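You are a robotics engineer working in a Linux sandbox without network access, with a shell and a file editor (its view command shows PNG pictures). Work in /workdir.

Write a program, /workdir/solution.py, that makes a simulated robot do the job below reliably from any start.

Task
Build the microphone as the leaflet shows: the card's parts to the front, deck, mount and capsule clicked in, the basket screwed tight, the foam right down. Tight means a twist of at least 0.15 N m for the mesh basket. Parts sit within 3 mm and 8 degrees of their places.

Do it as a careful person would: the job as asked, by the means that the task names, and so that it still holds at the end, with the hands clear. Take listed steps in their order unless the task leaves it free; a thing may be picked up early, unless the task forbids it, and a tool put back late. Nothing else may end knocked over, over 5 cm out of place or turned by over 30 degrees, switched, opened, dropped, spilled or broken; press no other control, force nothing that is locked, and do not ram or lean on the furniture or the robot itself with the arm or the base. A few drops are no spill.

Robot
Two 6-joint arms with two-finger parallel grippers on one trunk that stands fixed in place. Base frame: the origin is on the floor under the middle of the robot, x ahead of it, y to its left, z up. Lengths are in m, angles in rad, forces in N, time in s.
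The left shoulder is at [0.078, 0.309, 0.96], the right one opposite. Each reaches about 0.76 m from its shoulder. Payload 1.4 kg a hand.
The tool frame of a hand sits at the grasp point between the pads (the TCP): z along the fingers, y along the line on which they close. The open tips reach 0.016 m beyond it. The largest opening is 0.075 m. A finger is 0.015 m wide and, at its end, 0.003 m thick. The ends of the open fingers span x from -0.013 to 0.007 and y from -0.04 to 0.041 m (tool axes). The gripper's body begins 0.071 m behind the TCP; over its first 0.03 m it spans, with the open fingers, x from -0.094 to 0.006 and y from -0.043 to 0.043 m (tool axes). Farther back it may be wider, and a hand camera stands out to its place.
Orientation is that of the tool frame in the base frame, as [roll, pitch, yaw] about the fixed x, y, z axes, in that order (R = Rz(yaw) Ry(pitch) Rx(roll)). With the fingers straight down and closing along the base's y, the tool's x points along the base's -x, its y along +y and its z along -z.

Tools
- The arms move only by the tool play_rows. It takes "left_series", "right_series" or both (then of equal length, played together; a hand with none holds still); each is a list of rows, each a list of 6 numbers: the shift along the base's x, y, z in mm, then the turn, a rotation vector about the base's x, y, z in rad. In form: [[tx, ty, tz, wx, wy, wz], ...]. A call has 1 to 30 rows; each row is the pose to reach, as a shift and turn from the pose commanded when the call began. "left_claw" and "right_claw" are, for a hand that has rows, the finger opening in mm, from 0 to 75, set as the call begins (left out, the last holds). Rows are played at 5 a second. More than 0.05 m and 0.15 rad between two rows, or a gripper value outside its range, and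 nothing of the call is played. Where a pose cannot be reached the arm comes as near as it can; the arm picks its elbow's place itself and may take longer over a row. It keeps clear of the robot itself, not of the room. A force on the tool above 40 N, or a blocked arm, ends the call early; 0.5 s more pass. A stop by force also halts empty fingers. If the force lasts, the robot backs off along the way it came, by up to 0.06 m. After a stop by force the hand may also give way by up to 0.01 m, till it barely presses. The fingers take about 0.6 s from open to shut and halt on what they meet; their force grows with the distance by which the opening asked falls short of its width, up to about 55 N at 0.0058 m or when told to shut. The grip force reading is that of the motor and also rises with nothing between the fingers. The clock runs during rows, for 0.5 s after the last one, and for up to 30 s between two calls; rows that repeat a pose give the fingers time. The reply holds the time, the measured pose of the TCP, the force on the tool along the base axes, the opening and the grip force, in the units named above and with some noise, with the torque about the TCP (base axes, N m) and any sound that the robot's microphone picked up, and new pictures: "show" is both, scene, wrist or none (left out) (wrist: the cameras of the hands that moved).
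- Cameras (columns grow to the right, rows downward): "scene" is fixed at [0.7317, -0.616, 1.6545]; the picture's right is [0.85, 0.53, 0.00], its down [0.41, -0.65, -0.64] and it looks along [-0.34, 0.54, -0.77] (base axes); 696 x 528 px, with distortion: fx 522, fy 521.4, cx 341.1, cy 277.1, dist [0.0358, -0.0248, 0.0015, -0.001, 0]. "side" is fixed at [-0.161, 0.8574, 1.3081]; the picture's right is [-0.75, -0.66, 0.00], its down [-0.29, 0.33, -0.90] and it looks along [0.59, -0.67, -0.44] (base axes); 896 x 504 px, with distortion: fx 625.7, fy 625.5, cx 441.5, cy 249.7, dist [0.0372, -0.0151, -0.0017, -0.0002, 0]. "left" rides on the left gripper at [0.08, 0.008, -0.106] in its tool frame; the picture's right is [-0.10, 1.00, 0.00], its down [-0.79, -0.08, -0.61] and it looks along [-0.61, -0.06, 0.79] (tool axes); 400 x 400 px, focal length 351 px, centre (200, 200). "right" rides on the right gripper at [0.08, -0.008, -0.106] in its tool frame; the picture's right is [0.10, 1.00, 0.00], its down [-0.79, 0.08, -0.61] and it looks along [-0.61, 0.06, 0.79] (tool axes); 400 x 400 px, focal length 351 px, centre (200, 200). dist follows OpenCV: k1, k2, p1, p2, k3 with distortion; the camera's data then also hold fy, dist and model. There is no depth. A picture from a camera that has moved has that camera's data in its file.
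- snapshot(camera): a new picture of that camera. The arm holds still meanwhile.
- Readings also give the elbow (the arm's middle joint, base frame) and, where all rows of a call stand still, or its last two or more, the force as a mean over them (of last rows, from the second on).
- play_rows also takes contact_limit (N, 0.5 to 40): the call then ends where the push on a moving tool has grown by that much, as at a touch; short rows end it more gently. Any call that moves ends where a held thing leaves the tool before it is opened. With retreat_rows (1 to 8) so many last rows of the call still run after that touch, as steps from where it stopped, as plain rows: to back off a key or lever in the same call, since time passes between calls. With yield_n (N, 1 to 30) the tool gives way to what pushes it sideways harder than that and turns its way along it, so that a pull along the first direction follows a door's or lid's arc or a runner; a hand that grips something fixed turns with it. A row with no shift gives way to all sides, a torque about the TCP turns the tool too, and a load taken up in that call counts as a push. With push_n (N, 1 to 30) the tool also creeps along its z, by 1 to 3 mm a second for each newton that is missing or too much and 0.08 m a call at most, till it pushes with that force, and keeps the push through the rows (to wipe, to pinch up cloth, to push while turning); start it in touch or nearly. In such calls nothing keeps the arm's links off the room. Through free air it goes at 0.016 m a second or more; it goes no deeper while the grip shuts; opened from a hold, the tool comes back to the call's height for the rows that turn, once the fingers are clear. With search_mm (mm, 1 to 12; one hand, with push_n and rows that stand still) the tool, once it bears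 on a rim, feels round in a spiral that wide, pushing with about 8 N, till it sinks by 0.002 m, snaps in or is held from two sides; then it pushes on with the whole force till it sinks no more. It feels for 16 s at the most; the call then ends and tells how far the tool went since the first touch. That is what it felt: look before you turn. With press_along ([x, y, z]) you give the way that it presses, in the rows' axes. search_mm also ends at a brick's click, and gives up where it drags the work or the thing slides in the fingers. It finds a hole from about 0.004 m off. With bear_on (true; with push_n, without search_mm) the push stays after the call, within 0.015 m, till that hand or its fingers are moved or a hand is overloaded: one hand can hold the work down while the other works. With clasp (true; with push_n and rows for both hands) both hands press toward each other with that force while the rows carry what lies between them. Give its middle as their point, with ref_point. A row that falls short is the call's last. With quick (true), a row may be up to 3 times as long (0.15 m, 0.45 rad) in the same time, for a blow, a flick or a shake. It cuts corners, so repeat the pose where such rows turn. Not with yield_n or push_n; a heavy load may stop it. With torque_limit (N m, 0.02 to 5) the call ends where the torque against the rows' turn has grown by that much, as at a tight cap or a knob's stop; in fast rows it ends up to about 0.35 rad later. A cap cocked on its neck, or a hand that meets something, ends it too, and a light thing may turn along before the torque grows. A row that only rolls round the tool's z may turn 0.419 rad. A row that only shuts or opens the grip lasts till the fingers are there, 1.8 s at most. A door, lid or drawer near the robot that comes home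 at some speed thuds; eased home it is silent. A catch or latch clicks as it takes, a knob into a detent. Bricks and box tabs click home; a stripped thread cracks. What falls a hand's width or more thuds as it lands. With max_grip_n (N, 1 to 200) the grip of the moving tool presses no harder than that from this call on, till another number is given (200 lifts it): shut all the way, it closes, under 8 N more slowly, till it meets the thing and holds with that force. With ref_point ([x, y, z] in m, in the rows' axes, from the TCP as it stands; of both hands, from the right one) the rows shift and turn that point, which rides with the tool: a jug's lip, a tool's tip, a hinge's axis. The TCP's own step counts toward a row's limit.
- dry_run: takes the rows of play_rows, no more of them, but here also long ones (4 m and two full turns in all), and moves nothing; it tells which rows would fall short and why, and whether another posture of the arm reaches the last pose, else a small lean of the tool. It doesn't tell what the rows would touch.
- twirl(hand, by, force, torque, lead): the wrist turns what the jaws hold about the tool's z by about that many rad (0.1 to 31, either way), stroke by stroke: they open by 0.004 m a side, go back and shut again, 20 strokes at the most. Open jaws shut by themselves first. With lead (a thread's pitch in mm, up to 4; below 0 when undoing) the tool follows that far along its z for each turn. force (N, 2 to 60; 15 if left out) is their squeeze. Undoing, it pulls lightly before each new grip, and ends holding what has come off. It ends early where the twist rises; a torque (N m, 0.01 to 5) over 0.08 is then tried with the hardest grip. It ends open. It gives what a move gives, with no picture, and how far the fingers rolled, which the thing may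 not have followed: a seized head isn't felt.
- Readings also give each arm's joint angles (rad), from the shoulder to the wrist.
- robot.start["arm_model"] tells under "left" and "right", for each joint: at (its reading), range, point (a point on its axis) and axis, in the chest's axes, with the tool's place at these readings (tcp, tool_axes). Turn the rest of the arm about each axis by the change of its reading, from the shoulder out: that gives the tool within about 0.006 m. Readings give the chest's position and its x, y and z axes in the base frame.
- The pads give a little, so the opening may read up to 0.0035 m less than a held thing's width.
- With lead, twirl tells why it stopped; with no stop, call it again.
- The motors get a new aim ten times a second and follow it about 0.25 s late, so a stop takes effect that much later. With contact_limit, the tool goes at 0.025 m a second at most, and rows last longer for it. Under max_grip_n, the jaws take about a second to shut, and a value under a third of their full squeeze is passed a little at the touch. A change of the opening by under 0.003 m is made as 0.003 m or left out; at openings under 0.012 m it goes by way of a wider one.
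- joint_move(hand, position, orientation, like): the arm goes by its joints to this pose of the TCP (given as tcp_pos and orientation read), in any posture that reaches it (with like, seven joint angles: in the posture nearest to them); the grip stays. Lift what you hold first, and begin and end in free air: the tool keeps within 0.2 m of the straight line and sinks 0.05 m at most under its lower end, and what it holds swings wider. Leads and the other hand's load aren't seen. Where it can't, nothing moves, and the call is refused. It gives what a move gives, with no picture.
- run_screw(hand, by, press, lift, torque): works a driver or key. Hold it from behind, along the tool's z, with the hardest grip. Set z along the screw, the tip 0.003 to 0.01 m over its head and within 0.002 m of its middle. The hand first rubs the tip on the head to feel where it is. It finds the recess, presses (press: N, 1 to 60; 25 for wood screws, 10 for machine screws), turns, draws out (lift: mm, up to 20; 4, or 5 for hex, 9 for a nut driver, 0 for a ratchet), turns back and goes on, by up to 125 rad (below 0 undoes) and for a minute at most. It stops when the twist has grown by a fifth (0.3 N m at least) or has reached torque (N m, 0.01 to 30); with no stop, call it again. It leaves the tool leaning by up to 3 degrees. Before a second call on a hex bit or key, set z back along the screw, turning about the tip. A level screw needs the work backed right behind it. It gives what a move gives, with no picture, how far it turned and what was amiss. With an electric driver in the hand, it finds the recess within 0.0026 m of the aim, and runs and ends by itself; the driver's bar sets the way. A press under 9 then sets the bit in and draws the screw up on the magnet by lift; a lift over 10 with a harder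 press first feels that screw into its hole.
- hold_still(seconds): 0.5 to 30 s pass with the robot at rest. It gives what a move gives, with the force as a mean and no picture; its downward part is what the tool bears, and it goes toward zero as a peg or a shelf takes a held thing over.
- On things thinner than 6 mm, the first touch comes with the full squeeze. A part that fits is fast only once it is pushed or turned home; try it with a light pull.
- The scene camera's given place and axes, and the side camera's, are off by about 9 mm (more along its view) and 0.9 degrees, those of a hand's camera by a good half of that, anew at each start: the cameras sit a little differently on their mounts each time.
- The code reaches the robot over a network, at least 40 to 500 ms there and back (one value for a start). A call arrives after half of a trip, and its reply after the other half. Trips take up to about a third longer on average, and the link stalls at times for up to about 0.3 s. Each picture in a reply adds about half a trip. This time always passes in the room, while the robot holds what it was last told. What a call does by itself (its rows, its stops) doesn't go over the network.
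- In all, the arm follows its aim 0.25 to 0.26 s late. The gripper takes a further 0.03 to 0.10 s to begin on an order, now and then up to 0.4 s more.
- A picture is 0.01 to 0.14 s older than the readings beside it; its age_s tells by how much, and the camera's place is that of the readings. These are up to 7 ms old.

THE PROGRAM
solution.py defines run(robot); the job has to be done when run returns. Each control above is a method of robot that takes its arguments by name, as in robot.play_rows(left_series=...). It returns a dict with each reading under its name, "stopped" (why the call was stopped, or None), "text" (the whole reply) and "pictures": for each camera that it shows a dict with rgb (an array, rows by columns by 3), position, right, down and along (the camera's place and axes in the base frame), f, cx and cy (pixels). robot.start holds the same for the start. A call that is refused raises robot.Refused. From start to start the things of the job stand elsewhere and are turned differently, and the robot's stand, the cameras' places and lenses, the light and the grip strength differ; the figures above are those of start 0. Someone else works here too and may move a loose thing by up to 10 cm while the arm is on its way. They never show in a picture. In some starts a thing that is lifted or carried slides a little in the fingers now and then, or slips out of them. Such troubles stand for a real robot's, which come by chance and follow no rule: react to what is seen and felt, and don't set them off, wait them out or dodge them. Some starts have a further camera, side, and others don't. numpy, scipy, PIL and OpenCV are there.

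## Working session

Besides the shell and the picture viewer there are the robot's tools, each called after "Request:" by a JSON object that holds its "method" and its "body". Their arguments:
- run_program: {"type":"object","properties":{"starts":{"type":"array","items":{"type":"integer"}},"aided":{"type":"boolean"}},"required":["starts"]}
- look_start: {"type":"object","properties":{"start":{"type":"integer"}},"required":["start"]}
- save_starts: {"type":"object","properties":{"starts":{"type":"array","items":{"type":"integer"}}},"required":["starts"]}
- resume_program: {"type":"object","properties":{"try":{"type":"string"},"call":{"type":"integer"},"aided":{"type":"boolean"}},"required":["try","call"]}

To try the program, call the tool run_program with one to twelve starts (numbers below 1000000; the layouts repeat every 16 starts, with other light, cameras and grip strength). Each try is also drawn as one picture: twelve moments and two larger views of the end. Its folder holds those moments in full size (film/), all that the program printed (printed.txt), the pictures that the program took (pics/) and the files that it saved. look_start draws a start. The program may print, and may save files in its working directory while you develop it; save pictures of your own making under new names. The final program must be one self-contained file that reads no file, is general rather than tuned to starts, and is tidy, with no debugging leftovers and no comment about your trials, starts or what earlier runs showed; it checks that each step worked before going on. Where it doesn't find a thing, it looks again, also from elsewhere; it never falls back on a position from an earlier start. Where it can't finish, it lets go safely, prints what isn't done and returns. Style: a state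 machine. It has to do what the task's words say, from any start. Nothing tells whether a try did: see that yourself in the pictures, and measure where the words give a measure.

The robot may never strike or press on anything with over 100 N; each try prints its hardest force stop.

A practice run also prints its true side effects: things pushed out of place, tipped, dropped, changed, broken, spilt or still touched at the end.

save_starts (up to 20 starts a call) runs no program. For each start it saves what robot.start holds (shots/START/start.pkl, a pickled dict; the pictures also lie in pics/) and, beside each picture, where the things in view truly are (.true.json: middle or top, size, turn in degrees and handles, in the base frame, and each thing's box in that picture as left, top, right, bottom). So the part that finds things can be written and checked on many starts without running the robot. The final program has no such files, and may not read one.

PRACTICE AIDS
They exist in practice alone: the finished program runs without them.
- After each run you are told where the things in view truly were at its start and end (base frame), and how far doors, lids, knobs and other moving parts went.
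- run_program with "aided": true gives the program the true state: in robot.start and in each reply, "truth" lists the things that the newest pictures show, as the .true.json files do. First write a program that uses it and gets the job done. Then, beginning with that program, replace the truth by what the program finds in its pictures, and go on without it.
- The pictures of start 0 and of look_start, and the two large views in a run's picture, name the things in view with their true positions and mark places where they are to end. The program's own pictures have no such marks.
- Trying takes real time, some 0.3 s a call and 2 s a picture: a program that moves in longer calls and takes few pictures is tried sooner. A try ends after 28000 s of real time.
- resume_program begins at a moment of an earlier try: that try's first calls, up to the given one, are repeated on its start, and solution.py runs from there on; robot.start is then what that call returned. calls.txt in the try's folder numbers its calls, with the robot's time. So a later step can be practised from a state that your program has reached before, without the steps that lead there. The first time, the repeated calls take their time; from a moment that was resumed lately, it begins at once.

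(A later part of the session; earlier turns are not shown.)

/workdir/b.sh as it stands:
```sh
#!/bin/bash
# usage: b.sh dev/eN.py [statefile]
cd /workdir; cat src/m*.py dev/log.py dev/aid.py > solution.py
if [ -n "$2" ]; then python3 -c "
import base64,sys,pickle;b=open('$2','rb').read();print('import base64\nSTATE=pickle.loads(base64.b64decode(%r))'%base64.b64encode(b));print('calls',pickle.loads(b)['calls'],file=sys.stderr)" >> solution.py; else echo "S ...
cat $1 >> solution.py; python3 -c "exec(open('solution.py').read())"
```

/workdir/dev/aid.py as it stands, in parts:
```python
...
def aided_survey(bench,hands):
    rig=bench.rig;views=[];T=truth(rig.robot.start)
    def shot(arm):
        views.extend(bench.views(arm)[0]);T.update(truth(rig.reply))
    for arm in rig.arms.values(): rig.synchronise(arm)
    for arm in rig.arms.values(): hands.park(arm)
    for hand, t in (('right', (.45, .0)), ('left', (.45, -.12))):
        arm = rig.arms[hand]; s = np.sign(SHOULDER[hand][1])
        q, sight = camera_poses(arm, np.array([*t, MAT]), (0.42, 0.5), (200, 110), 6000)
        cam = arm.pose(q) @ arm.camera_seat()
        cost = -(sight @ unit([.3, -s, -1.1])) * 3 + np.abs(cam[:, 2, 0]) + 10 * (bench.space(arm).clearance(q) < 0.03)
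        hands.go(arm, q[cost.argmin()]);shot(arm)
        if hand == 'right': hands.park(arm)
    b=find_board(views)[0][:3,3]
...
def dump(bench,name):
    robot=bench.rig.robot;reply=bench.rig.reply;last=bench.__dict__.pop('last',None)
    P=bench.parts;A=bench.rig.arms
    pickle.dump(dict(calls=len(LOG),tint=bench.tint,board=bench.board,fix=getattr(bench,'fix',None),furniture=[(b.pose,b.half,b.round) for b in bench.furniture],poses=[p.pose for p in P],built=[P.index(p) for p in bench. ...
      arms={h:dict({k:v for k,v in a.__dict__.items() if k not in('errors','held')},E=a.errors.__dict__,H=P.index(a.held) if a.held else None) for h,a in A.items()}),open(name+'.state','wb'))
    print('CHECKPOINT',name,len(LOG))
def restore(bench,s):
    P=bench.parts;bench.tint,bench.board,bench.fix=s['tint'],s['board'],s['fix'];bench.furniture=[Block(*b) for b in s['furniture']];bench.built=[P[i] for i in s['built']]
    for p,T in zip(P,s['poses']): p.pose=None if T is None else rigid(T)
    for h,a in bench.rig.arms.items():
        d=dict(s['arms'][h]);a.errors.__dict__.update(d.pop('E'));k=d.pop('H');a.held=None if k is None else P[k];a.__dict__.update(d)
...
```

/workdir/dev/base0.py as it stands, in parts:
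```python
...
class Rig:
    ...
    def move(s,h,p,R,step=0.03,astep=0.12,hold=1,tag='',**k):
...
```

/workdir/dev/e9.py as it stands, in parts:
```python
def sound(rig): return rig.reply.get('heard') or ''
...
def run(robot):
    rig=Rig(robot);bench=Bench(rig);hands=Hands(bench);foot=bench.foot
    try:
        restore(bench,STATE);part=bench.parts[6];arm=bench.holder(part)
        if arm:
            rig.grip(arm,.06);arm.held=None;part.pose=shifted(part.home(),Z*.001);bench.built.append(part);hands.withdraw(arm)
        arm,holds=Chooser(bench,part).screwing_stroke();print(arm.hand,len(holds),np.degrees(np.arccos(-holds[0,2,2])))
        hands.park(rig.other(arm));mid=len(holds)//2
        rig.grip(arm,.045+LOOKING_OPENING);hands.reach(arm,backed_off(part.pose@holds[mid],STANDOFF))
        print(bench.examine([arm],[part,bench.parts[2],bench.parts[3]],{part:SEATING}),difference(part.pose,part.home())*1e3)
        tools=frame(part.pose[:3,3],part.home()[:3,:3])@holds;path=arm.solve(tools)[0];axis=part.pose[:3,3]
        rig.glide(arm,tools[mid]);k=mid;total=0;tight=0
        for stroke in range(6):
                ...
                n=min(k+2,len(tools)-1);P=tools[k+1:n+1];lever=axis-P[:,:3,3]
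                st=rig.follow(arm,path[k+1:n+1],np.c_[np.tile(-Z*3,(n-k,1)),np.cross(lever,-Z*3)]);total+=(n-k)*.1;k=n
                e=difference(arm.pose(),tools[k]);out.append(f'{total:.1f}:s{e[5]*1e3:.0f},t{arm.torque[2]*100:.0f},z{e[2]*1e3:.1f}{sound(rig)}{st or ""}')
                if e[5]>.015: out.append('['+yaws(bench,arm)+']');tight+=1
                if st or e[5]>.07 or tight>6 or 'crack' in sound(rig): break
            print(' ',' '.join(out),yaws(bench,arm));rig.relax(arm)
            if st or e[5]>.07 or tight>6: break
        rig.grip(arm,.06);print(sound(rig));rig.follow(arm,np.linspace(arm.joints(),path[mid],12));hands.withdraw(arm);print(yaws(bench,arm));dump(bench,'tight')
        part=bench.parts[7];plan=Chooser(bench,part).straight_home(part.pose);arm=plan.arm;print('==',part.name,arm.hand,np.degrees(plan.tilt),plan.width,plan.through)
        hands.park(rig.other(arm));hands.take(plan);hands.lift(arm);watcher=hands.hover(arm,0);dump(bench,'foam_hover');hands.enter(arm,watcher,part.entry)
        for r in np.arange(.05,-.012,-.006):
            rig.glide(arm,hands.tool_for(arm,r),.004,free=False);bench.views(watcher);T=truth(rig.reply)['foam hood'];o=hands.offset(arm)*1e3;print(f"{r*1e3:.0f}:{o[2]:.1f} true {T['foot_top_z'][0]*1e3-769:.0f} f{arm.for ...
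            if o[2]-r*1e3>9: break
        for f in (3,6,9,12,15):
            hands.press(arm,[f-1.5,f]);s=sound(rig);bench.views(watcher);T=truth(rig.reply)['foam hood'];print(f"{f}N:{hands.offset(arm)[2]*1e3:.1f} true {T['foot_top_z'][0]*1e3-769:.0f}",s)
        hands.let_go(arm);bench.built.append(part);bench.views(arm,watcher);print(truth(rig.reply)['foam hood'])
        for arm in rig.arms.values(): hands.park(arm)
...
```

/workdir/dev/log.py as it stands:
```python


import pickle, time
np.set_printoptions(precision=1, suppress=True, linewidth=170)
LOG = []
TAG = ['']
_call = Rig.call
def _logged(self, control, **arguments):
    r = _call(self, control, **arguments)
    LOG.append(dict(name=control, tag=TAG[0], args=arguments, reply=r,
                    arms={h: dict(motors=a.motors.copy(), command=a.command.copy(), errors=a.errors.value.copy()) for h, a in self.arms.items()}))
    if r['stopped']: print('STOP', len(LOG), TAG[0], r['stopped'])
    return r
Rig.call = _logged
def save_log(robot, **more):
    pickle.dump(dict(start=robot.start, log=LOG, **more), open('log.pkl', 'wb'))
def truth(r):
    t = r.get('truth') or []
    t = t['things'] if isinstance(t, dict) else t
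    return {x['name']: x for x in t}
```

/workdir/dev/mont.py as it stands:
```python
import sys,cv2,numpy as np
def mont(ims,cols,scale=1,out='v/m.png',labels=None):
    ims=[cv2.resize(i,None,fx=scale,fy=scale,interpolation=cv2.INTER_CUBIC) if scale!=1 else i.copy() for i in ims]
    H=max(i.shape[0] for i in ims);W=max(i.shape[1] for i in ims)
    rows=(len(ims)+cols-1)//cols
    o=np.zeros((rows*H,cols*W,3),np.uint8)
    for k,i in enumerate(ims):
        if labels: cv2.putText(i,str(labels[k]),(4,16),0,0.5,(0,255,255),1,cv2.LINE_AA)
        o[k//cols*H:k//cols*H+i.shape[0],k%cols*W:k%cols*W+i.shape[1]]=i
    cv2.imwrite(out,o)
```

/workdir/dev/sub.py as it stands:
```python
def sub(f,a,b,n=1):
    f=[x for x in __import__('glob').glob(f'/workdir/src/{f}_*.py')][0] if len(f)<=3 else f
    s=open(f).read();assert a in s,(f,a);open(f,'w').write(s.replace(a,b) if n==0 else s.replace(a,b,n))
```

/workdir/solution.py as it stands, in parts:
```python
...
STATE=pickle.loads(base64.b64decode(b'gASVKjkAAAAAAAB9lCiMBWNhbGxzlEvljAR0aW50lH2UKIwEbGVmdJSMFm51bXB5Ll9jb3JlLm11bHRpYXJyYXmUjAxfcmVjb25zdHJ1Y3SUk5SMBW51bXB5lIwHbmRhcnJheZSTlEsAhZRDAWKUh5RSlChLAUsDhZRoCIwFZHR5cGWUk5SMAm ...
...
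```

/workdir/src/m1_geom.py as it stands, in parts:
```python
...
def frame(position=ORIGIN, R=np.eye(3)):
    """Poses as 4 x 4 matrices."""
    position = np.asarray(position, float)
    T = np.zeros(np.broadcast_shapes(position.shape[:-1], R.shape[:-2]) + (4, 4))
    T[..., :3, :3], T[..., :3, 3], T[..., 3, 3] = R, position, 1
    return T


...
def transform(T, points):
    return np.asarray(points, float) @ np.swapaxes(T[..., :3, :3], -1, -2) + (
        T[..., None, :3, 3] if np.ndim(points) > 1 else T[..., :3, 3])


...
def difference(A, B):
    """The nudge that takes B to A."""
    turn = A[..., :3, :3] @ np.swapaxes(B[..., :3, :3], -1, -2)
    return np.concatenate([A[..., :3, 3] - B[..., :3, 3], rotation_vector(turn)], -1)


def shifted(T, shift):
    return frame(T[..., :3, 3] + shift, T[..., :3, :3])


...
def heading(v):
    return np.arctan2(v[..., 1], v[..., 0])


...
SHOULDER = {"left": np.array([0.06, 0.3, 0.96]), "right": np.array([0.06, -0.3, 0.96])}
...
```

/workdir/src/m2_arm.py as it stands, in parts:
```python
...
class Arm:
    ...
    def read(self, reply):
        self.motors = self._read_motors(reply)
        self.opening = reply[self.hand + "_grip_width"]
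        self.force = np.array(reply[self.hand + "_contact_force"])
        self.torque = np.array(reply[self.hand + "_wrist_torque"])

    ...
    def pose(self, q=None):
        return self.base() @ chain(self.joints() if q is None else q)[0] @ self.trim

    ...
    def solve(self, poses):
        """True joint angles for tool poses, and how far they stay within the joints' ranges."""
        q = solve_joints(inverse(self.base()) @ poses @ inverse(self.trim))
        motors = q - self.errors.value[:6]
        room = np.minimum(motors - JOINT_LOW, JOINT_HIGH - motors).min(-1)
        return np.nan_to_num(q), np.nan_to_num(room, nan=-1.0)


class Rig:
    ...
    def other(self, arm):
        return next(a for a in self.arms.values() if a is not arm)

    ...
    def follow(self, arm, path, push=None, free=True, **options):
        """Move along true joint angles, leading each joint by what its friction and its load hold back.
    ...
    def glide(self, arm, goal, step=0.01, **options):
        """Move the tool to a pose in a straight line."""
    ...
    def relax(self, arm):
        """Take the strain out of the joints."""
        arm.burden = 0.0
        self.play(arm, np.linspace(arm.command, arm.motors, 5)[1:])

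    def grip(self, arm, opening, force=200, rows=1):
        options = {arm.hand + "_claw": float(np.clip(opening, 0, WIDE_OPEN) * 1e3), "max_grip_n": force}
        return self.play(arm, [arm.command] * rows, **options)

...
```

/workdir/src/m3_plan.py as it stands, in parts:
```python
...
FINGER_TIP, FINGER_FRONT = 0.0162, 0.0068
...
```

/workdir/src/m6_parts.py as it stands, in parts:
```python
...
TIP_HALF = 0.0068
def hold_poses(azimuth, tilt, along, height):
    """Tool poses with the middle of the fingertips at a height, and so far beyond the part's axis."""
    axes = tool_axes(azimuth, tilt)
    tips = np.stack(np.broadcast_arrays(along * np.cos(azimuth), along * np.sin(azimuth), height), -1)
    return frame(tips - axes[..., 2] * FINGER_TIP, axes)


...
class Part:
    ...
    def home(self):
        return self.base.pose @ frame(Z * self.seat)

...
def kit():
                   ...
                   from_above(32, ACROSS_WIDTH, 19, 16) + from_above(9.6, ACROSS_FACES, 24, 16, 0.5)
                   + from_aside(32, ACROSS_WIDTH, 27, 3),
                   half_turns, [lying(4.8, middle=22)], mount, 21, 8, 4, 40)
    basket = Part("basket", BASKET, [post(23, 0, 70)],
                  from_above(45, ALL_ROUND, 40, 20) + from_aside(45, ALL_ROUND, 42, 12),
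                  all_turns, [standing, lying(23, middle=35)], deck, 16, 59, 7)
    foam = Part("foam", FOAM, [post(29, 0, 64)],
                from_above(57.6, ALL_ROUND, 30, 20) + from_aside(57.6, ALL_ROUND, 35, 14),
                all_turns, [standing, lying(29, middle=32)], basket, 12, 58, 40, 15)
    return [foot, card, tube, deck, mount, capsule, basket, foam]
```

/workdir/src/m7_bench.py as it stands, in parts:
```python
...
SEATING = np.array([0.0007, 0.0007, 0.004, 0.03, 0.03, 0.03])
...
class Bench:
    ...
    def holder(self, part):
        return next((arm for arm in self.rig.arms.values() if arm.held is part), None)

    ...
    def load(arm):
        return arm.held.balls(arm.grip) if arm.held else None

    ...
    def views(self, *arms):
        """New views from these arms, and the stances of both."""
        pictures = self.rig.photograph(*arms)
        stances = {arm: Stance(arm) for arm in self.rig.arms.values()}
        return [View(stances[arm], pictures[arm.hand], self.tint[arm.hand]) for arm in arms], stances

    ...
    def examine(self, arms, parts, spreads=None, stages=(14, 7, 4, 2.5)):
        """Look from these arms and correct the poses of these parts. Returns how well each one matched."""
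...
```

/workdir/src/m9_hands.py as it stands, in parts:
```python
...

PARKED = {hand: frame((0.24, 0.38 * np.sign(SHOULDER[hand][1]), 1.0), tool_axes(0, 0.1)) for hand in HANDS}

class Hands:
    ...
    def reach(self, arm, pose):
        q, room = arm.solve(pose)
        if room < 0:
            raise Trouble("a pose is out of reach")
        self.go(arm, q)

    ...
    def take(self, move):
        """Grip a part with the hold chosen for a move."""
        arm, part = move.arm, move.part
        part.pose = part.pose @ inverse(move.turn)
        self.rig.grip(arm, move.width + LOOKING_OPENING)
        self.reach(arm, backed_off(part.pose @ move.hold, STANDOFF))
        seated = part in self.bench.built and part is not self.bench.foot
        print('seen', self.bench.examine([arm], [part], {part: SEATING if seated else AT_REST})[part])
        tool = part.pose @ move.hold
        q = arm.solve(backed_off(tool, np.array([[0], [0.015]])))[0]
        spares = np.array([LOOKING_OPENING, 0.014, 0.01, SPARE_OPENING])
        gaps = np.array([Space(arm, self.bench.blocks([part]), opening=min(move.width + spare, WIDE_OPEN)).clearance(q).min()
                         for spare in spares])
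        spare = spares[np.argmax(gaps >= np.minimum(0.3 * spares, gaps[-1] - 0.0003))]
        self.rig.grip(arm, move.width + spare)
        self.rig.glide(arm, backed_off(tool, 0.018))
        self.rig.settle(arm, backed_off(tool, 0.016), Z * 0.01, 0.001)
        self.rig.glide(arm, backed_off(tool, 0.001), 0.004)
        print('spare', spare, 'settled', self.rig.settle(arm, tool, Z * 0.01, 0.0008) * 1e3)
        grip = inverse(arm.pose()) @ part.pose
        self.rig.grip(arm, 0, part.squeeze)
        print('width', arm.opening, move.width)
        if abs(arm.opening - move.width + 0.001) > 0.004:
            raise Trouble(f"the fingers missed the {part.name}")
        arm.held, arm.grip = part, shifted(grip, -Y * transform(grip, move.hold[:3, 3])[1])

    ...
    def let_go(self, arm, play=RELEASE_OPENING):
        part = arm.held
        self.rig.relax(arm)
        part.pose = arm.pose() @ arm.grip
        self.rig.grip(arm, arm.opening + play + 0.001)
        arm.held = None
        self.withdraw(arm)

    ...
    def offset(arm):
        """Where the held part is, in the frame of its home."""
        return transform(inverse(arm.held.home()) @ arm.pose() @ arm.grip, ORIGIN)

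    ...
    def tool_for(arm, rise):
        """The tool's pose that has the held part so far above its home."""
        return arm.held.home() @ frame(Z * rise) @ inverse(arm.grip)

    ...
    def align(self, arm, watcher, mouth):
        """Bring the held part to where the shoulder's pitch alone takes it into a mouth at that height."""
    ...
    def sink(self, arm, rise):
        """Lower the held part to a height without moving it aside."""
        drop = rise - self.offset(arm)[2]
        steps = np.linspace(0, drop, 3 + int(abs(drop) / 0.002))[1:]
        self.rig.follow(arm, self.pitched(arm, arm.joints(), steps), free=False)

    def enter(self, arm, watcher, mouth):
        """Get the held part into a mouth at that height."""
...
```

Request:
{"method": "resume_program", "body": {"try": "016_start11", "call": 458, "aided": true}}

```text
start 11: the program crashed; ended at 1211 s after 91 calls; force stops 0; side effects: mic foam is still touched; picture: runs/018_start11/film.png
truly, at the start (base frame, m): microphone foot middle [0.502, 0.03, 0.833], turned 75.0 degrees; circuit card middle [0.399, 0.077, 0.774], turned 40.0 degrees; body tube middle [0.556, 0.185, 0.809], turned -117.0 degrees; foam hood middle [0.485, -0.305, 0.792], turned -172.0 degrees; capsule deck middle [0.482, 0.263, 0.78], turned 173.0 degrees; capsule mount middle [0.415, 0.265, 0.783], turned -90.0 degrees; microphone capsule middle [0.415, -0.085, 0.794], turned -90.0 degrees; mesh basket middle [0.505, -0.09, 0.804], turned -90.0 degrees; microphone kit board middle [0.46, 0.045, 0.779], turned -90.0 degrees; cassette deck rewind button middle [0.645, 0.135, 0.826], slid to -0.0 (shut 0.0, open 0.002); cassette deck play button middle [0.645, 0.095, 0.826], slid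 to -0.0 (shut 0.0, open 0.002); cassette deck power switch middle [0.659, 0.21, 0.835], turned to 0.0 degrees (shut 0.0, open 50.0); cassette deck forward button middle [0.645, 0.055, 0.826], slid to -0.0 (shut 0.0, open 0.002); disc writer verify button middle [0.63, -0.353, 0.802], slid to -0.0 (shut 0.0, open 0.002); drum sampler erase button middle [0.635, -0.525, 0.807], slid to -0.0 (shut 0.0, open 0.002); cassette deck stop button middle [0.645, 0.015, 0.826], slid to -0.0 (shut 0.0, open 0.002)
truly, at the end (base frame, m): microphone foot middle [0.465, 0.002, 0.833], turned 62.0 degrees; body tube middle [0.465, 0.002, 0.857], turned 154.0 degrees; foam hood middle [0.485, -0.305, 0.792], turned -172.0 degrees; capsule deck middle [0.465, 0.001, 0.902], turned 59.0 degrees; mesh basket middle [0.465, 0.001, 0.942], turned -119.0 degrees; disc writer verify button middle [0.63, -0.353, 0.802], slid to -0.0 (shut 0.0, open 0.002); disc writer write button middle [0.63, -0.237, 0.802], slid to -0.0 (shut 0.0, open 0.002); disc writer middle [0.71, -0.295, 0.788], turned -90.0 degrees; disc writer lid middle [0.732, -0.295, 0.82], turned to -0.0 degrees (shut 0.0, open 100.0); drum sampler erase button middle [0.635, -0.525, 0.807], slid to -0.0 (shut 0.0, open 0.002); cassette deck input knob middle [0.66, -0.095, 0.831], turned to 162.0 degrees (shut 0.0, open 270.0); drum sampler play button middle [0.665, -0.525, 0.807], slid to -0.0 (shut 0.0, open 0.002); drum sampler record button middle [0.695, -0.525, 0.807], slid to -0.0 (shut 0.0, open 0.002); cassette deck dub button middle [0.645, -0.025, 0.826], slid to -0.0 (shut 0.0, open 0.002); microphone leaflet middle [0.446, 0.608, 0.893], turned -90.0 degrees; sampler hat pad middle [0.65, -0.606, 0.808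], slid to -0.0 (shut 0.0, open 0.002)
truly, parts that move: cassette deck rewind button slides from 0 (shut) to 2 (open) mm: -0 at the start, -0 to -0 on the way, -0 at the end; cassette deck play button slides from 0 (shut) to 2 (open) mm: -0 at the start, -0 to -0 on the way, -0 at the end; cassette deck power switch turns from 0 (shut) to 50 (open) degrees: 0 at the start, 0 to 0 on the way, 0 at the end; cassette deck forward button slides from 0 (shut) to 2 (open) mm: -0 at the start, -0 to -0 on the way, -0 at the end; disc writer verify button slides from 0 (shut) to 2 (open) mm: -0 at the start, -0 to -0 on the way, -0 at the end; drum sampler erase button slides from 0 (shut) to 2 (open) mm: -0 at the start, -0 to -0 on the way, -0 at the end; cassette deck stop button slides from 0 (shut) to 2 (open) mm: -0 at the start, -0 to -0 on the way, -0 at the end; cassette deck dub button slides from 0 (shut) to 2 (open) mm: -0 at the start, -0 to -0 on the way, -0 at the end
left 23 24.325666123849736
{<<run_path>.Part object at 0x7fe3c2b6b350>: (np.float64(0.9905660377358491), 212), <<run_path>.Part object at 0x7fe3b2ee34d0>: (np.float64(0.98), 50), <<run_path>.Part object at 0x7fe3c2a3cb00>: (np.float64(0.935064935064935), 77)} [ -0.3   0.1   2.1 -15.6   8.5  -5.5]
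  0.2:s6,t3,z-3.4 0.4:s8,t4,z-3.6 0.6:s12,t8,z-3.6 0.8:s9,t3,z-3.7 1.0:s9,t10,z-3.7 1.2:s3,t3,z-3.7 1.4:s7,t11,z-3.7 1.6:s8,t4,z-3.5 1.8:s7,t5,z-3.4 2.0:s7,t7,z-3.6 2.2:s11,t7,z-3.1 f89 t-180 d85 b166 z0.139
  2.4:s8,t2,z1.8 2.6:s12,t5,z1.5 2.8:s10,t3,z1.6 3.0:s10,t7,z1.5 3.2:s7,t5,z1.2 3.4:s8,t3,z1.1 3.6:s10,t5,z1.0 3.8:s6,t7,z1.3 4.0:s9,t9,z1.4 4.2:s11,t4,z1.4 4.4:s12,t7,z1.9 f89 t-180 d85 b40 z0.138
  4.6:s9,t5,z3.8 4.8:s12,t5,z3.7 5.0:s8,t2,z3.6 5.2:s9,t9,z3.5 5.4:s6,t8,z3.4 5.6:s13,t7,z3.5 5.8:s14,t6,z3.7 6.0:s8,t5,z3.8 6.2:s12,t6,z3.9 6.4:s21,t19,z3.7 [f89 t-180 d85 b-73 z0.138] 6.6:s27,t23,z4.1 [f89 t-180 d85 b-84 z0.138] f89 t-180 d85 b-84 z0.138
  6.8:s31,t22,z-0.9 [f89 t180 d85 b-89 z0.138] 7.0:s64,t63,z-1.2 [f84 t175 d80 b-97 z0.138] 7.2:s65,t55,z-1.4 [f73 t165 d70 b-108 z0.138] 7.4:s72,t62,z-1.3 [f63 t154 d59 b-119 z0.138] f62 t154 d59 b-119 z0.138

f62 t154 d59 b-119 z0.138
CHECKPOINT tight 78
== foam right 29.999999999999996 0.0576 True
seen (np.float64(0.7340425531914894), 188)
spare 0.018 settled 0.7414111567206411
width 0.0515 0.0576
Traceback (most recent call last):
  File "solution.py", line 1674, in run
    hands.park(rig.other(arm));hands.take(plan);hands.lift(arm);watcher=hands.hover(arm,0);dump(bench,'foam_hover');hands.enter(arm,watcher,part.entry)
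                               ~~~~~~~~~~^^^^^^
  File "solution.py", line 1434, in take
    raise Trouble(f"the fingers missed the {part.name}")
<run_path>.Trouble: the fingers missed the foam
```

```bash
cd /workdir
python3 - <<'E'
exec(open('dev/sub.py').read())
sub('m9','abs(arm.opening - move.width + 0.001) > 0.004','abs(arm.opening - move.width + 0.001) > (0.012 if part.name == "foam" else 0.004)')
s=open('dev/e9.py').read();a=s.index("restore(bench,STATE);part");b=s.index("        part=bench.parts[7]")
open('dev/e10.py','w').write(s[:a]+"restore(bench,STATE)\n"+s[b:])
E
./b.sh dev/e10.py runs/018_start11/tight.state
```

```text
calls 78
```

Request:
{"method": "resume_program", "body": {"try": "018_start11", "call": 536, "aided": true}}

```text
start 11: the program crashed; ended at 1363 s after 91 calls; force stops 0; side effects: mic foam is still touched; picture: runs/019_start11/film.png
truly, at the start (base frame, m): microphone foot middle [0.502, 0.03, 0.833], turned 75.0 degrees; circuit card middle [0.399, 0.077, 0.774], turned 40.0 degrees; body tube middle [0.556, 0.185, 0.809], turned -117.0 degrees; foam hood middle [0.485, -0.305, 0.792], turned -172.0 degrees; capsule deck middle [0.482, 0.263, 0.78], turned 173.0 degrees; capsule mount middle [0.415, 0.265, 0.783], turned -90.0 degrees; microphone capsule middle [0.415, -0.085, 0.794], turned -90.0 degrees; mesh basket middle [0.505, -0.09, 0.804], turned -90.0 degrees; microphone kit board middle [0.46, 0.045, 0.779], turned -90.0 degrees; cassette deck rewind button middle [0.645, 0.135, 0.826], slid to -0.0 (shut 0.0, open 0.002); cassette deck play button middle [0.645, 0.095, 0.826], slid to -0.0 (shut 0.0, open 0.002); cassette deck power switch middle [0.659, 0.21, 0.835], turned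 to 0.0 degrees (shut 0.0, open 50.0); cassette deck forward button middle [0.645, 0.055, 0.826], slid to -0.0 (shut 0.0, open 0.002); disc writer verify button middle [0.63, -0.353, 0.802], slid to -0.0 (shut 0.0, open 0.002); drum sampler erase button middle [0.635, -0.525, 0.807], slid to -0.0 (shut 0.0, open 0.002); cassette deck stop button middle [0.645, 0.015, 0.826], slid to -0.0 (shut 0.0, open 0.002)
truly, at the end (base frame, m): microphone foot middle [0.465, 0.002, 0.833], turned 62.0 degrees; body tube middle [0.465, 0.002, 0.857], turned 154.0 degrees; foam hood middle [0.465, 0.001, 1.01], turned 177.0 degrees; capsule deck middle [0.465, 0.001, 0.902], turned 59.0 degrees; mesh basket middle [0.465, 0.001, 0.942], turned -119.0 degrees; microphone kit board middle [0.46, 0.045, 0.779], turned -90.0 degrees; cassette deck stop button middle [0.645, 0.015, 0.826], slid to -0.0 (shut 0.0, open 0.002); cassette deck dub button middle [0.645, -0.025, 0.826], slid to -0.0 (shut 0.0, open 0.002); cassette deck forward button middle [0.645, 0.055, 0.826], slid to -0.0 (shut 0.0, open 0.002); cassette deck play button middle [0.645, 0.095, 0.826], slid to -0.0 (shut 0.0, open 0.002); cassette deck input knob middle [0.66, -0.095, 0.831], turned to 162.0 degrees (shut 0.0, open 270.0); cassette deck rewind button middle [0.645, 0.135, 0.826], slid to -0.0 (shut 0.0, open 0.002); cassette deck power switch middle [0.659, 0.21, 0.835], turned to 0.0 degrees (shut 0.0, open 50.0); cassette deck middle [0.715, 0.055, 0.794], turned -90.0 degrees; record well lid middle [0.764, -0.06, 0.837], turned to -0.0 degrees (shut 0.0, open 100.0); disc writer write button middle [0.63, -0.237, 0.802], slid to -0.0 (shut 0.0, open 0.002)
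truly, parts that move: cassette deck rewind button slides from 0 (shut) to 2 (open) mm: -0 at the start, -0 to -0 on the way, -0 at the end; cassette deck play button slides from 0 (shut) to 2 (open) mm: -0 at the start, -0 to -0 on the way, -0 at the end; cassette deck power switch turns from 0 (shut) to 50 (open) degrees: 0 at the start, 0 to 0 on the way, 0 at the end; cassette deck forward button slides from 0 (shut) to 2 (open) mm: -0 at the start, -0 to -0 on the way, -0 at the end; disc writer verify button slides from 0 (shut) to 2 (open) mm: -0 at the start, -0 to -0 on the way, -0 at the end; drum sampler erase button slides from 0 (shut) to 2 (open) mm: -0 at the start, -0 to -0 on the way, -0 at the end; cassette deck stop button slides from 0 (shut) to 2 (open) mm: -0 at the start, -0 to -0 on the way, -0 at the end; cassette deck dub button slides from 0 (shut) to 2 (open) mm: -0 at the start, -0 to -0 on the way, -0 at the end
== foam right 29.999999999999996 0.0576 True
seen (np.float64(0.743455497382199), 191)
spare 0.018 settled 0.8249949880244698
width 0.0463 0.0576
  look [-0.9  1.1 71.7] [-0.2 -0.1  0.3] 0.46 0.00 0.98 0.82 0.00 0.00 0.93
CHECKPOINT foam_hover 17
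  look [ 0.3 -0.2 61. ] [-0.6 -0.3  1.1] 0.42 0.00 0.96 0.85 0.00 0.00 0.93
  enter 58.0 0 [ 0.  -1.1 56.4]
  enter 58.0 3 [-0.2 -0.7 56. ]
  enter 58.0 6 [-0.8 -0.6 55.2]
  look [-0.   0.5 61.8] [ 0.9 -0.5 -0.4] 0.42 0.00 0.96 0.85 0.00 0.00 0.89
  enter 58.0 0 [-0.8  0.1 57.4]
  enter 58.0 3 [-1.1  0.3 57.1]
  enter 58.0 6 [-1.6  0.7 56.3]
  look [ 0.7  1.2 62.4] [ 0.6 -1.2 -1.1] 0.43 0.00 0.98 0.86 0.00 0.00 0.96
  look [ 0.6 -0.5 62.2] [ 1.1 -1.3 -0.2] 0.44 0.00 0.98 0.83 0.00 0.00 0.96
  look [ 0.7  0.5 62. ] [0.2 0.2 0. ] 0.44 0.00 0.98 0.88 0.00 0.00 0.95
  look [ 0.2 -0.4 62.1] [-0.4  0.6  0.3] 0.43 0.00 1.00 0.91 0.00 0.00 0.95
  enter 58.0 0 [-0.6  0.1 58.5]
  enter 58.0 3 [-0.9  0.3 58.2]
  enter 58.0 6 [-1.1  0.7 57.6]
  look [-0.8  0.7 65.7] [-0.3 -0.3 -0.4] 0.45 0.00 0.97 0.93 0.00 0.00 0.95
  look [ 0.4  0.1 61.2] [ 0.1 -0.9 -0.2] 0.44 0.00 0.98 0.86 0.00 0.00 0.90
  enter 58.0 0 [ 0.7 -0.1 57.4]
  enter 58.0 3 [ 0.3  0.2 57.1]
  enter 58.0 6 [ 0.7  0.8 56.4]
Traceback (most recent call last):
  File "solution.py", line 1655, in run
    hands.park(rig.other(arm));hands.take(plan);hands.lift(arm);watcher=hands.hover(arm,0);dump(bench,'foam_hover');hands.enter(arm,watcher,part.entry)
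                                                                                                                    ~~~~~~~~~~~^^^^^^^^^^^^^^^^^^^^^^^^
  File "solution.py", line 1534, in enter
    raise Trouble(f"the {arm.held.name} does not go in")
<run_path>.Trouble: the foam does not go in
```

```bash
cd /workdir; ls runs/019_start11/ex*; python3 - <<'E'
import cv2,glob,numpy as np,pickle
f=sorted(glob.glob('/workdir/runs/019_start11/ex*.jpg'))
cv2.imwrite('/workdir/v/a.png',cv2.resize(cv2.imread(f[2]),None,fx=.75,fy=.75,interpolation=cv2.INTER_AREA))
d=pickle.load(open('/workdir/runs/019_start11/log.pkl','rb'))
print([(i,l['reply']['right_grip_width'],l['reply']['right_gripper_force']) for i,l in enumerate(d['log']) if i in(8,9,10,11,12,14,17,25,40,90)])
E
```

```text
runs/019_start11/ex0005.jpg
runs/019_start11/ex0017.jpg
runs/019_start11/ex0024.jpg
runs/019_start11/ex0033.jpg
runs/019_start11/ex0047.jpg
runs/019_start11/ex0056.jpg
runs/019_start11/ex0061.jpg
runs/019_start11/ex0063.jpg
runs/019_start11/ex0078.jpg
runs/019_start11/ex0086.jpg
[(8, 0.0749, 0.1), (9, 0.0749, 0.1), (10, 0.0749, 0.0), (11, 0.0463, 4.9), (12, 0.0324, 10.8), (14, 0.0324, 10.7), (17, 0.0324, 10.4), (25, 0.0324, 10.6), (40, 0.0324, 10.1), (90, 0.0324, 10.6)]
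```

View /workdir/v/a.png

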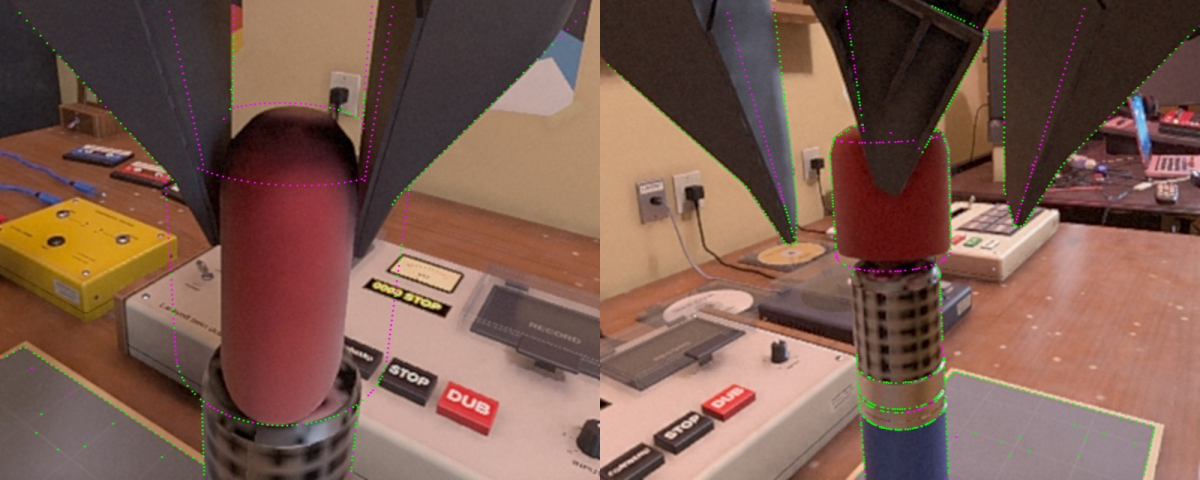

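```bash
cd /workdir
python3 - <<'E'
exec(open('dev/sub.py').read())
sub('m9','self.rig.grip(arm, 0, part.squeeze)','self.rig.grip(arm, 0 if part.squeeze else move.width - SOFT_GRIP, part.squeeze or 200)')
sub('m9','(0.012 if part.name == "foam" else 0.004)','0.004')
sub('m9','PARKED =','SOFT_GRIP = 0.0035\nPARKED =')
sub('m6','basket, 12, 58, 40, 15)','basket, 12, 58, 40, 0)')
s=open('dev/e10.py').read();a=s.index("hands.enter(arm,watcher,part.entry)");b=s.index("        for arm in rig.arms.values(): hands.park")
open('dev/e10.py','w').write(s[:a]+'''hands.align(arm,watcher,part.entry)
        def state():
            s=sound(rig);bench.views(watcher);T=truth(rig.reply)['foam hood'];return f"true {T['foot_top_z'][0]*1e3-769:.0f} tilt {T['tilt']} {s} w{arm.opening*1e3:.1f}"
        for r in np.arange(.054,.01,-.006):
            rig.glide(arm,hands.tool_for(arm,r),.004,free=False);o=hands.offset(arm)*1e3;print(f"{r*1e3:.0f}:{o[2]:.1f}",state())
            if o[2]-r*1e3>12: break
        hands.let_go(arm);bench.built.append(part);print(state(),bench.examine([arm,watcher],[part,bench.parts[2]],{part:SEATING*[1,1,4,1,1,1]},(30,14,7,4,2.5))[part],difference(part.pose,part.home())*1e3)
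        top=transform(part.pose,Z*.0635);t=np.radians([35.]);az=np.array([heading(top-SHOULDER[arm.hand])])
        tool=frame(top)@hold_poses(az,t,TIP_HALF*np.cos(t),TIP_HALF*np.sin(t))[0]
        hands.reach(arm,shifted(tool,Z*.03));rig.grip(arm,.014);rig.glide(arm,shifted(tool,Z*.003));dump(bench,'tamp');f=2
        while f<15:
            z=arm.pose()[2,3];lever=tool[:3,:3]@[TIP_HALF,0,FINGER_TIP]
            rig.follow(arm,[arm.solve(shifted(tool,Z*(z-tool[2,3]-.002)))[0]],np.r_[-Z*f,np.cross(lever,-Z*f)])
            print(f'{f}N',difference(arm.pose(),tool)[:3]*1e3,state())
            if z-arm.pose()[2,3]<.002: f+=2
        rig.relax(arm);rig.glide(arm,shifted(arm.pose(),Z*.03));print(state())
'''+s[b:])
E
./b.sh dev/e10.py runs/018_start11/tight.state
```

```text
calls 78
```

Request:
{"method": "resume_program", "body": {"try": "018_start11", "call": 536, "aided": true}}

```text
start 11: the program ran to its end; ended at 1336 s after 76 calls; force stops 0; side effects: none; picture: runs/020_start11/film.png
truly, at the start (base frame, m): microphone foot middle [0.502, 0.03, 0.833], turned 75.0 degrees; circuit card middle [0.399, 0.077, 0.774], turned 40.0 degrees; body tube middle [0.556, 0.185, 0.809], turned -117.0 degrees; foam hood middle [0.485, -0.305, 0.792], turned -172.0 degrees; capsule deck middle [0.482, 0.263, 0.78], turned 173.0 degrees; capsule mount middle [0.415, 0.265, 0.783], turned -90.0 degrees; microphone capsule middle [0.415, -0.085, 0.794], turned -90.0 degrees; mesh basket middle [0.505, -0.09, 0.804], turned -90.0 degrees; microphone kit board middle [0.46, 0.045, 0.779], turned -90.0 degrees; cassette deck rewind button middle [0.645, 0.135, 0.826], slid to -0.0 (shut 0.0, open 0.002); cassette deck play button middle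 [0.645, 0.095, 0.826], slid to -0.0 (shut 0.0, open 0.002); cassette deck power switch middle [0.659, 0.21, 0.835], turned to 0.0 degrees (shut 0.0, open 50.0); cassette deck forward button middle [0.645, 0.055, 0.826], slid to -0.0 (shut 0.0, open 0.002); disc writer verify button middle [0.63, -0.353, 0.802], slid to -0.0 (shut 0.0, open 0.002); drum sampler erase button middle [0.635, -0.525, 0.807], slid to -0.0 (shut 0.0, open 0.002); cassette deck stop button middle [0.645, 0.015, 0.826], slid to -0.0 (shut 0.0, open 0.002)
truly, at the end (base frame, m): microphone foot middle [0.466, 0.002, 0.833], turned 62.0 degrees; body tube middle [0.465, 0.002, 0.857], turned 154.0 degrees; foam hood middle [0.474, 0.007, 0.989], turned -179.0 degrees; capsule deck middle [0.466, 0.002, 0.902], turned 58.0 degrees; mesh basket middle [0.466, 0.002, 0.942], turned -119.0 degrees; microphone leaflet middle [0.446, 0.608, 0.893], turned -90.0 degrees; disc writer verify button middle [0.63, -0.353, 0.802], slid to -0.0 (shut 0.0, open 0.002); cable tester test button middle [0.642, 0.395, 0.807], slid to -0.0 (shut 0.0, open 0.002)
truly, parts that move: cassette deck rewind button slides from 0 (shut) to 2 (open) mm: -0 at the start, -0 to -0 on the way, -0 at the end; cassette deck play button slides from 0 (shut) to 2 (open) mm: -0 at the start, -0 to -0 on the way, -0 at the end; cassette deck power switch turns from 0 (shut) to 50 (open) degrees: 0 at the start, 0 to 0 on the way, 0 at the end; cassette deck forward button slides from 0 (shut) to 2 (open) mm: -0 at the start, -0 to -0 on the way, -0 at the end; disc writer verify button slides from 0 (shut) to 2 (open) mm: -0 at the start, -0 to -0 on the way, -0 at the end; drum sampler erase button slides from 0 (shut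) to 2 (open) mm: -0 at the start, -0 to -0 on the way, -0 at the end; cassette deck stop button slides from 0 (shut) to 2 (open) mm: -0 at the start, -0 to -0 on the way, -0 at the end; cassette deck dub button slides from 0 (shut) to 2 (open) mm: -0 at the start, -0 to -0 on the way, -0 at the end
== foam right 29.999999999999996 0.0576 True
seen (np.float64(0.7340425531914894), 188)
spare 0.018 settled 0.8849239015035623
STOP 12  stopped in row 1 (right hand): the held thing left the tool; the commanded pose is now the measured one
width 0.054 0.0576
  look [-2.6  1.  71.6] [-1.5  0.1  0. ] 0.60 0.00 0.91 0.87 0.00 0.00 0.95
CHECKPOINT foam_hover 17
  look [-2.   1.6 59.1] [ 1.   1.2 -0.3] 0.58 0.00 0.93 0.84 0.00 0.00 0.92
  look [-0.5  0.5 63.1] [ 1.6  0.3 -1.9] 0.58 0.00 0.93 0.88 0.00 0.00 0.92
  look [-0.1 -0.2 62.8] [-0.4 -0.2 -0.5] 0.58 0.00 0.95 0.89 0.00 0.00 0.95
54:54.8 true 204 tilt 1  w54.2
48:49.9 true 199 tilt 1  w54.4
42:49.4 true 200 tilt 1  w54.4
36:44.0 true 189 tilt 14  w54.5
30:43.8 true 189 tilt 13  w54.5
true 179 tilt 18  w63.5 (np.float64(0.542319749216301), 319) [ 11.4   3.7  36.7  15.1 -44.1 -13.1]
CHECKPOINT tamp 56
2N [-3.9 -2.7  4.5] true 178 tilt 19  w13.7
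4N [-3.6 -2.9  4.1] true 178 tilt 19  w13.7
6N [-3.5 -2.3  3.6] true 178 tilt 19  w13.7
8N [-3.9 -2.4  2.9] true 178 tilt 19  w13.7
10N [-4.2 -1.7  2.3] true 178 tilt 19  w13.7
12N [-3.8 -2.6  1.9] true 178 tilt 19  w13.7
14N [-4.2 -3.2  1. ] true 177 tilt 19  w13.7
true 178 tilt 19  w13.7
```

```bash
cd /workdir; python3 - <<'E'
exec(open('dev/off.py').read())
d=load('020_start11');ims=[]
for i,l in enumerate(d['log']):
    r=l['reply']
    if i in(10,11,12,13): print(i,{k:v for k,v in l['args'].items() if 'series' not in k},r['right_grip_width'],r['right_gripper_force'],r['stopped'])
    if r.get('pictures') and 'left' in r['pictures'] and i>32:
        T=truth(r)['foam hood'];print(i,T['centre'],T['foot_top_z'],T['tilt'],r['right_gripper_force'],r['right_contact_force'])
        ims.append(cv2.rotate((255*(r['pictures']['left']['rgb'][...,::-1]/255.)**.6).astype(np.uint8),cv2.ROTATE_180)[160:340,140:260])
mont([ims[k] for k in (0,2,4,6,7,9)],6,1.7,'v/a.png')
E
```

```text
10 {} 0.0749 0.0 None
11 {'right_claw': 54.099999999999994, 'max_grip_n': 200} 0.054 1.1 stopped in row 1 (right hand): the held thing left the tool; the commanded pose is now the measured one
12 {} 0.054 0.2 None
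13 {} 0.0542 1.1 None
37 [0.463, 0.003, 1.014] [0.981, 1.047] 2 1.2 [-0.3, -0.1, -0.1]
39 [0.464, 0.002, 1.006] [0.973, 1.039] 1 1.0 [1.4, 1.3, 1.4]
41 [0.465, 0.002, 1.001] [0.968, 1.034] 1 2.4 [6.6, 5.7, 6.1]
43 [0.465, 0.002, 1.001] [0.969, 1.034] 1 2.3 [-3.6, -2.8, 0.8]
45 [0.472, 0.006, 0.998] [0.958, 1.039] 14 3.7 [3.3, 2.5, 2.7]
47 [0.471, 0.005, 0.998] [0.958, 1.038] 13 4.4 [1.7, 0.5, 2.2]
51 [0.473, 0.006, 0.99] [0.948, 1.032] 18 0.1 [0.4, 0.0, -0.7]
52 [0.473, 0.006, 0.99] [0.948, 1.032] 18 0.0 [1.0, 0.6, -1.0]
57 [0.473, 0.007, 0.989] [0.947, 1.032] 19 0.1 [3.7, 3.6, 7.3]
59 [0.474, 0.007, 0.989] [0.947, 1.032] 19 0.1 [-3.8, -2.2, 2.8]
61 [0.474, 0.007, 0.989] [0.947, 1.032] 19 0.1 [1.3, 1.2, 10.3]
63 [0.474, 0.007, 0.989] [0.947, 1.032] 19 0.0 [1.8, 1.6, 11.3]
65 [0.474, 0.007, 0.989] [0.947, 1.032] 19 0.0 [0.2, -0.4, 12.5]
67 [0.474, 0.007, 0.989] [0.947, 1.032] 19 0.3 [1.9, 0.8, 15.5]
69 [0.474, 0.007, 0.989] [0.946, 1.032] 19 0.3 [-1.0, -0.7, 16.1]
72 [0.474, 0.007, 0.989] [0.947, 1.032] 19 0.1 [1.9, 1.9, 2.2]
```

View /workdir/v/a.png

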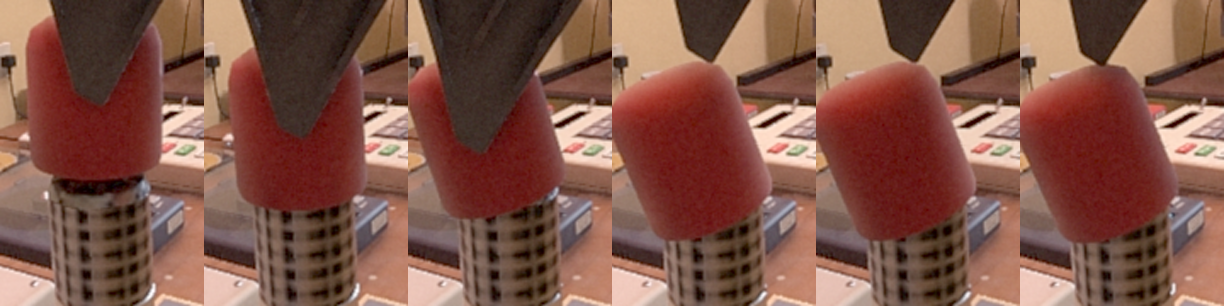

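```bash
cd /workdir; python3 - <<'E'
exec(open('dev/sub.py').read())
s=open('dev/e10.py').read();a=s.index("        part=bench.parts[7]");b=s.index("hands.align(arm,watcher,part.entry)")
s=s[:a]+"        part=bench.parts[7];arm=bench.holder(part);watcher=rig.other(arm);"+s[b:]
a=s.index("        for r in np.arange(.054");b=s.index("        hands.let_go")
s=s[:a]+'''        hands.sink(arm,.048);print(hands.offset(arm)*1e3,state())
        for w in (.0572,.0605): rig.grip(arm,w,rows=3);print(state())
'''+s[b:]
open('dev/e11.py','w').write(s)
E
./b.sh dev/e11.py runs/020_start11/foam_hover.state
```

```text
calls 17
```

Request:
{"method": "resume_program", "body": {"try": "020_start11", "call": 553, "aided": true}}

```text
start 11: the program ran to its end; ended at 1343 s after 67 calls; force stops 0; side effects: none; picture: runs/021_start11/film.png
truly, at the start (base frame, m): microphone foot middle [0.502, 0.03, 0.833], turned 75.0 degrees; circuit card middle [0.399, 0.077, 0.774], turned 40.0 degrees; body tube middle [0.556, 0.185, 0.809], turned -117.0 degrees; foam hood middle [0.485, -0.305, 0.792], turned -172.0 degrees; capsule deck middle [0.482, 0.263, 0.78], turned 173.0 degrees; capsule mount middle [0.415, 0.265, 0.783], turned -90.0 degrees; microphone capsule middle [0.415, -0.085, 0.794], turned -90.0 degrees; mesh basket middle [0.505, -0.09, 0.804], turned -90.0 degrees; microphone kit board middle [0.46, 0.045, 0.779], turned -90.0 degrees; cassette deck rewind button middle [0.645, 0.135, 0.826], slid to -0.0 (shut 0.0, open 0.002); cassette deck play button middle [0.645, 0.095, 0.826], slid to -0.0 (shut 0.0, open 0.002); cassette deck power switch middle [0.659, 0.21, 0.835], turned to 0.0 degrees (shut 0.0, open 50.0); cassette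 deck forward button middle [0.645, 0.055, 0.826], slid to -0.0 (shut 0.0, open 0.002); disc writer verify button middle [0.63, -0.353, 0.802], slid to -0.0 (shut 0.0, open 0.002); drum sampler erase button middle [0.635, -0.525, 0.807], slid to -0.0 (shut 0.0, open 0.002); cassette deck stop button middle [0.645, 0.015, 0.826], slid to -0.0 (shut 0.0, open 0.002)
truly, at the end (base frame, m): microphone foot middle [0.466, 0.002, 0.833], turned 62.0 degrees; body tube middle [0.465, 0.002, 0.857], turned 154.0 degrees; foam hood middle [0.466, 0.002, 0.955], turned -174.0 degrees; capsule deck middle [0.466, 0.001, 0.902], turned 59.0 degrees; mesh basket middle [0.466, 0.001, 0.942], turned -119.0 degrees; microphone leaflet middle [0.446, 0.608, 0.893], turned -90.0 degrees; disc writer verify button middle [0.63, -0.353, 0.802], slid to -0.0 (shut 0.0, open 0.002); cable tester test button middle [0.642, 0.395, 0.807], slid to -0.0 (shut 0.0, open 0.002)
truly, parts that move: cassette deck rewind button slides from 0 (shut) to 2 (open) mm: -0 at the start, -0 to -0 on the way, -0 at the end; cassette deck play button slides from 0 (shut) to 2 (open) mm: -0 at the start, -0 to -0 on the way, -0 at the end; cassette deck power switch turns from 0 (shut) to 50 (open) degrees: 0 at the start, 0 to 0 on the way, 0 at the end; cassette deck forward button slides from 0 (shut) to 2 (open) mm: -0 at the start, -0 to -0 on the way, -0 at the end; disc writer verify button slides from 0 (shut) to 2 (open) mm: -0 at the start, -0 to -0 on the way, -0 at the end; drum sampler erase button slides from 0 (shut) to 2 (open) mm: -0 at the start, -0 to -0 on the way, -0 at the end; cassette deck stop button slides from 0 (shut) to 2 (open) mm: -0 at the start, -0 to -0 on the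 way, -0 at the end; cassette deck dub button slides from 0 (shut) to 2 (open) mm: -0 at the start, -0 to -0 on the way, -0 at the end
  look [-1.7  0.3 62.3] [ 1.5  0.6 -1.6] 0.59 0.00 0.91 0.86 0.00 0.00 0.92
  look [ 0.4 -0.6 64.9] [-1.8 -0.9 -0.2] 0.60 0.00 0.91 0.89 0.00 0.00 0.92
  look [-0.2  0.1 60.6] [-1.5 -0.8 -0.5] 0.59 0.00 0.96 0.91 0.00 0.00 0.93
[-1.2 -1.4 49.9] true 199 tilt 2  w54.2
true 154 tilt 0  w57.2
true 154 tilt 0  w60.1
true 154 tilt 0  w69.1 (np.float64(0.34146341463414637), 328) [ -0.8  -0.6  43.4  -4.2  30.4 -17.8]
CHECKPOINT tamp 38
2N [-1.9 -2.4 -4.4] true 154 tilt 0  w14.2
2N [ -4.9  -3.3 -18.7] true 154 tilt 0  w14.2
2N [ -3.2  -2.  -28.7] true 154 tilt 0  w14.2
2N [ -3.9  -2.3 -38.6] true 154 tilt 0  w14.2
2N [ -3.4  -1.3 -40.4] true 153 tilt 0  w14.2
2N [ -2.7  -2.1 -41.6] true 153 tilt 0  w14.2
4N [ -2.8  -2.3 -42.8] true 153 tilt 0  w14.2
6N [ -2.7  -2.4 -44.5] true 152 tilt 0  w14.2
8N [ -2.8  -2.1 -45.6] true 152 tilt 0  w14.2
10N [ -2.6  -2.1 -46.7] true 152 tilt 0  w14.2
12N [ -3.   -1.8 -47.1] true 152 tilt 0  w14.2
14N [ -2.7  -2.3 -48.2] true 152 tilt 0  w14.2
true 154 tilt 0  w14.2
```

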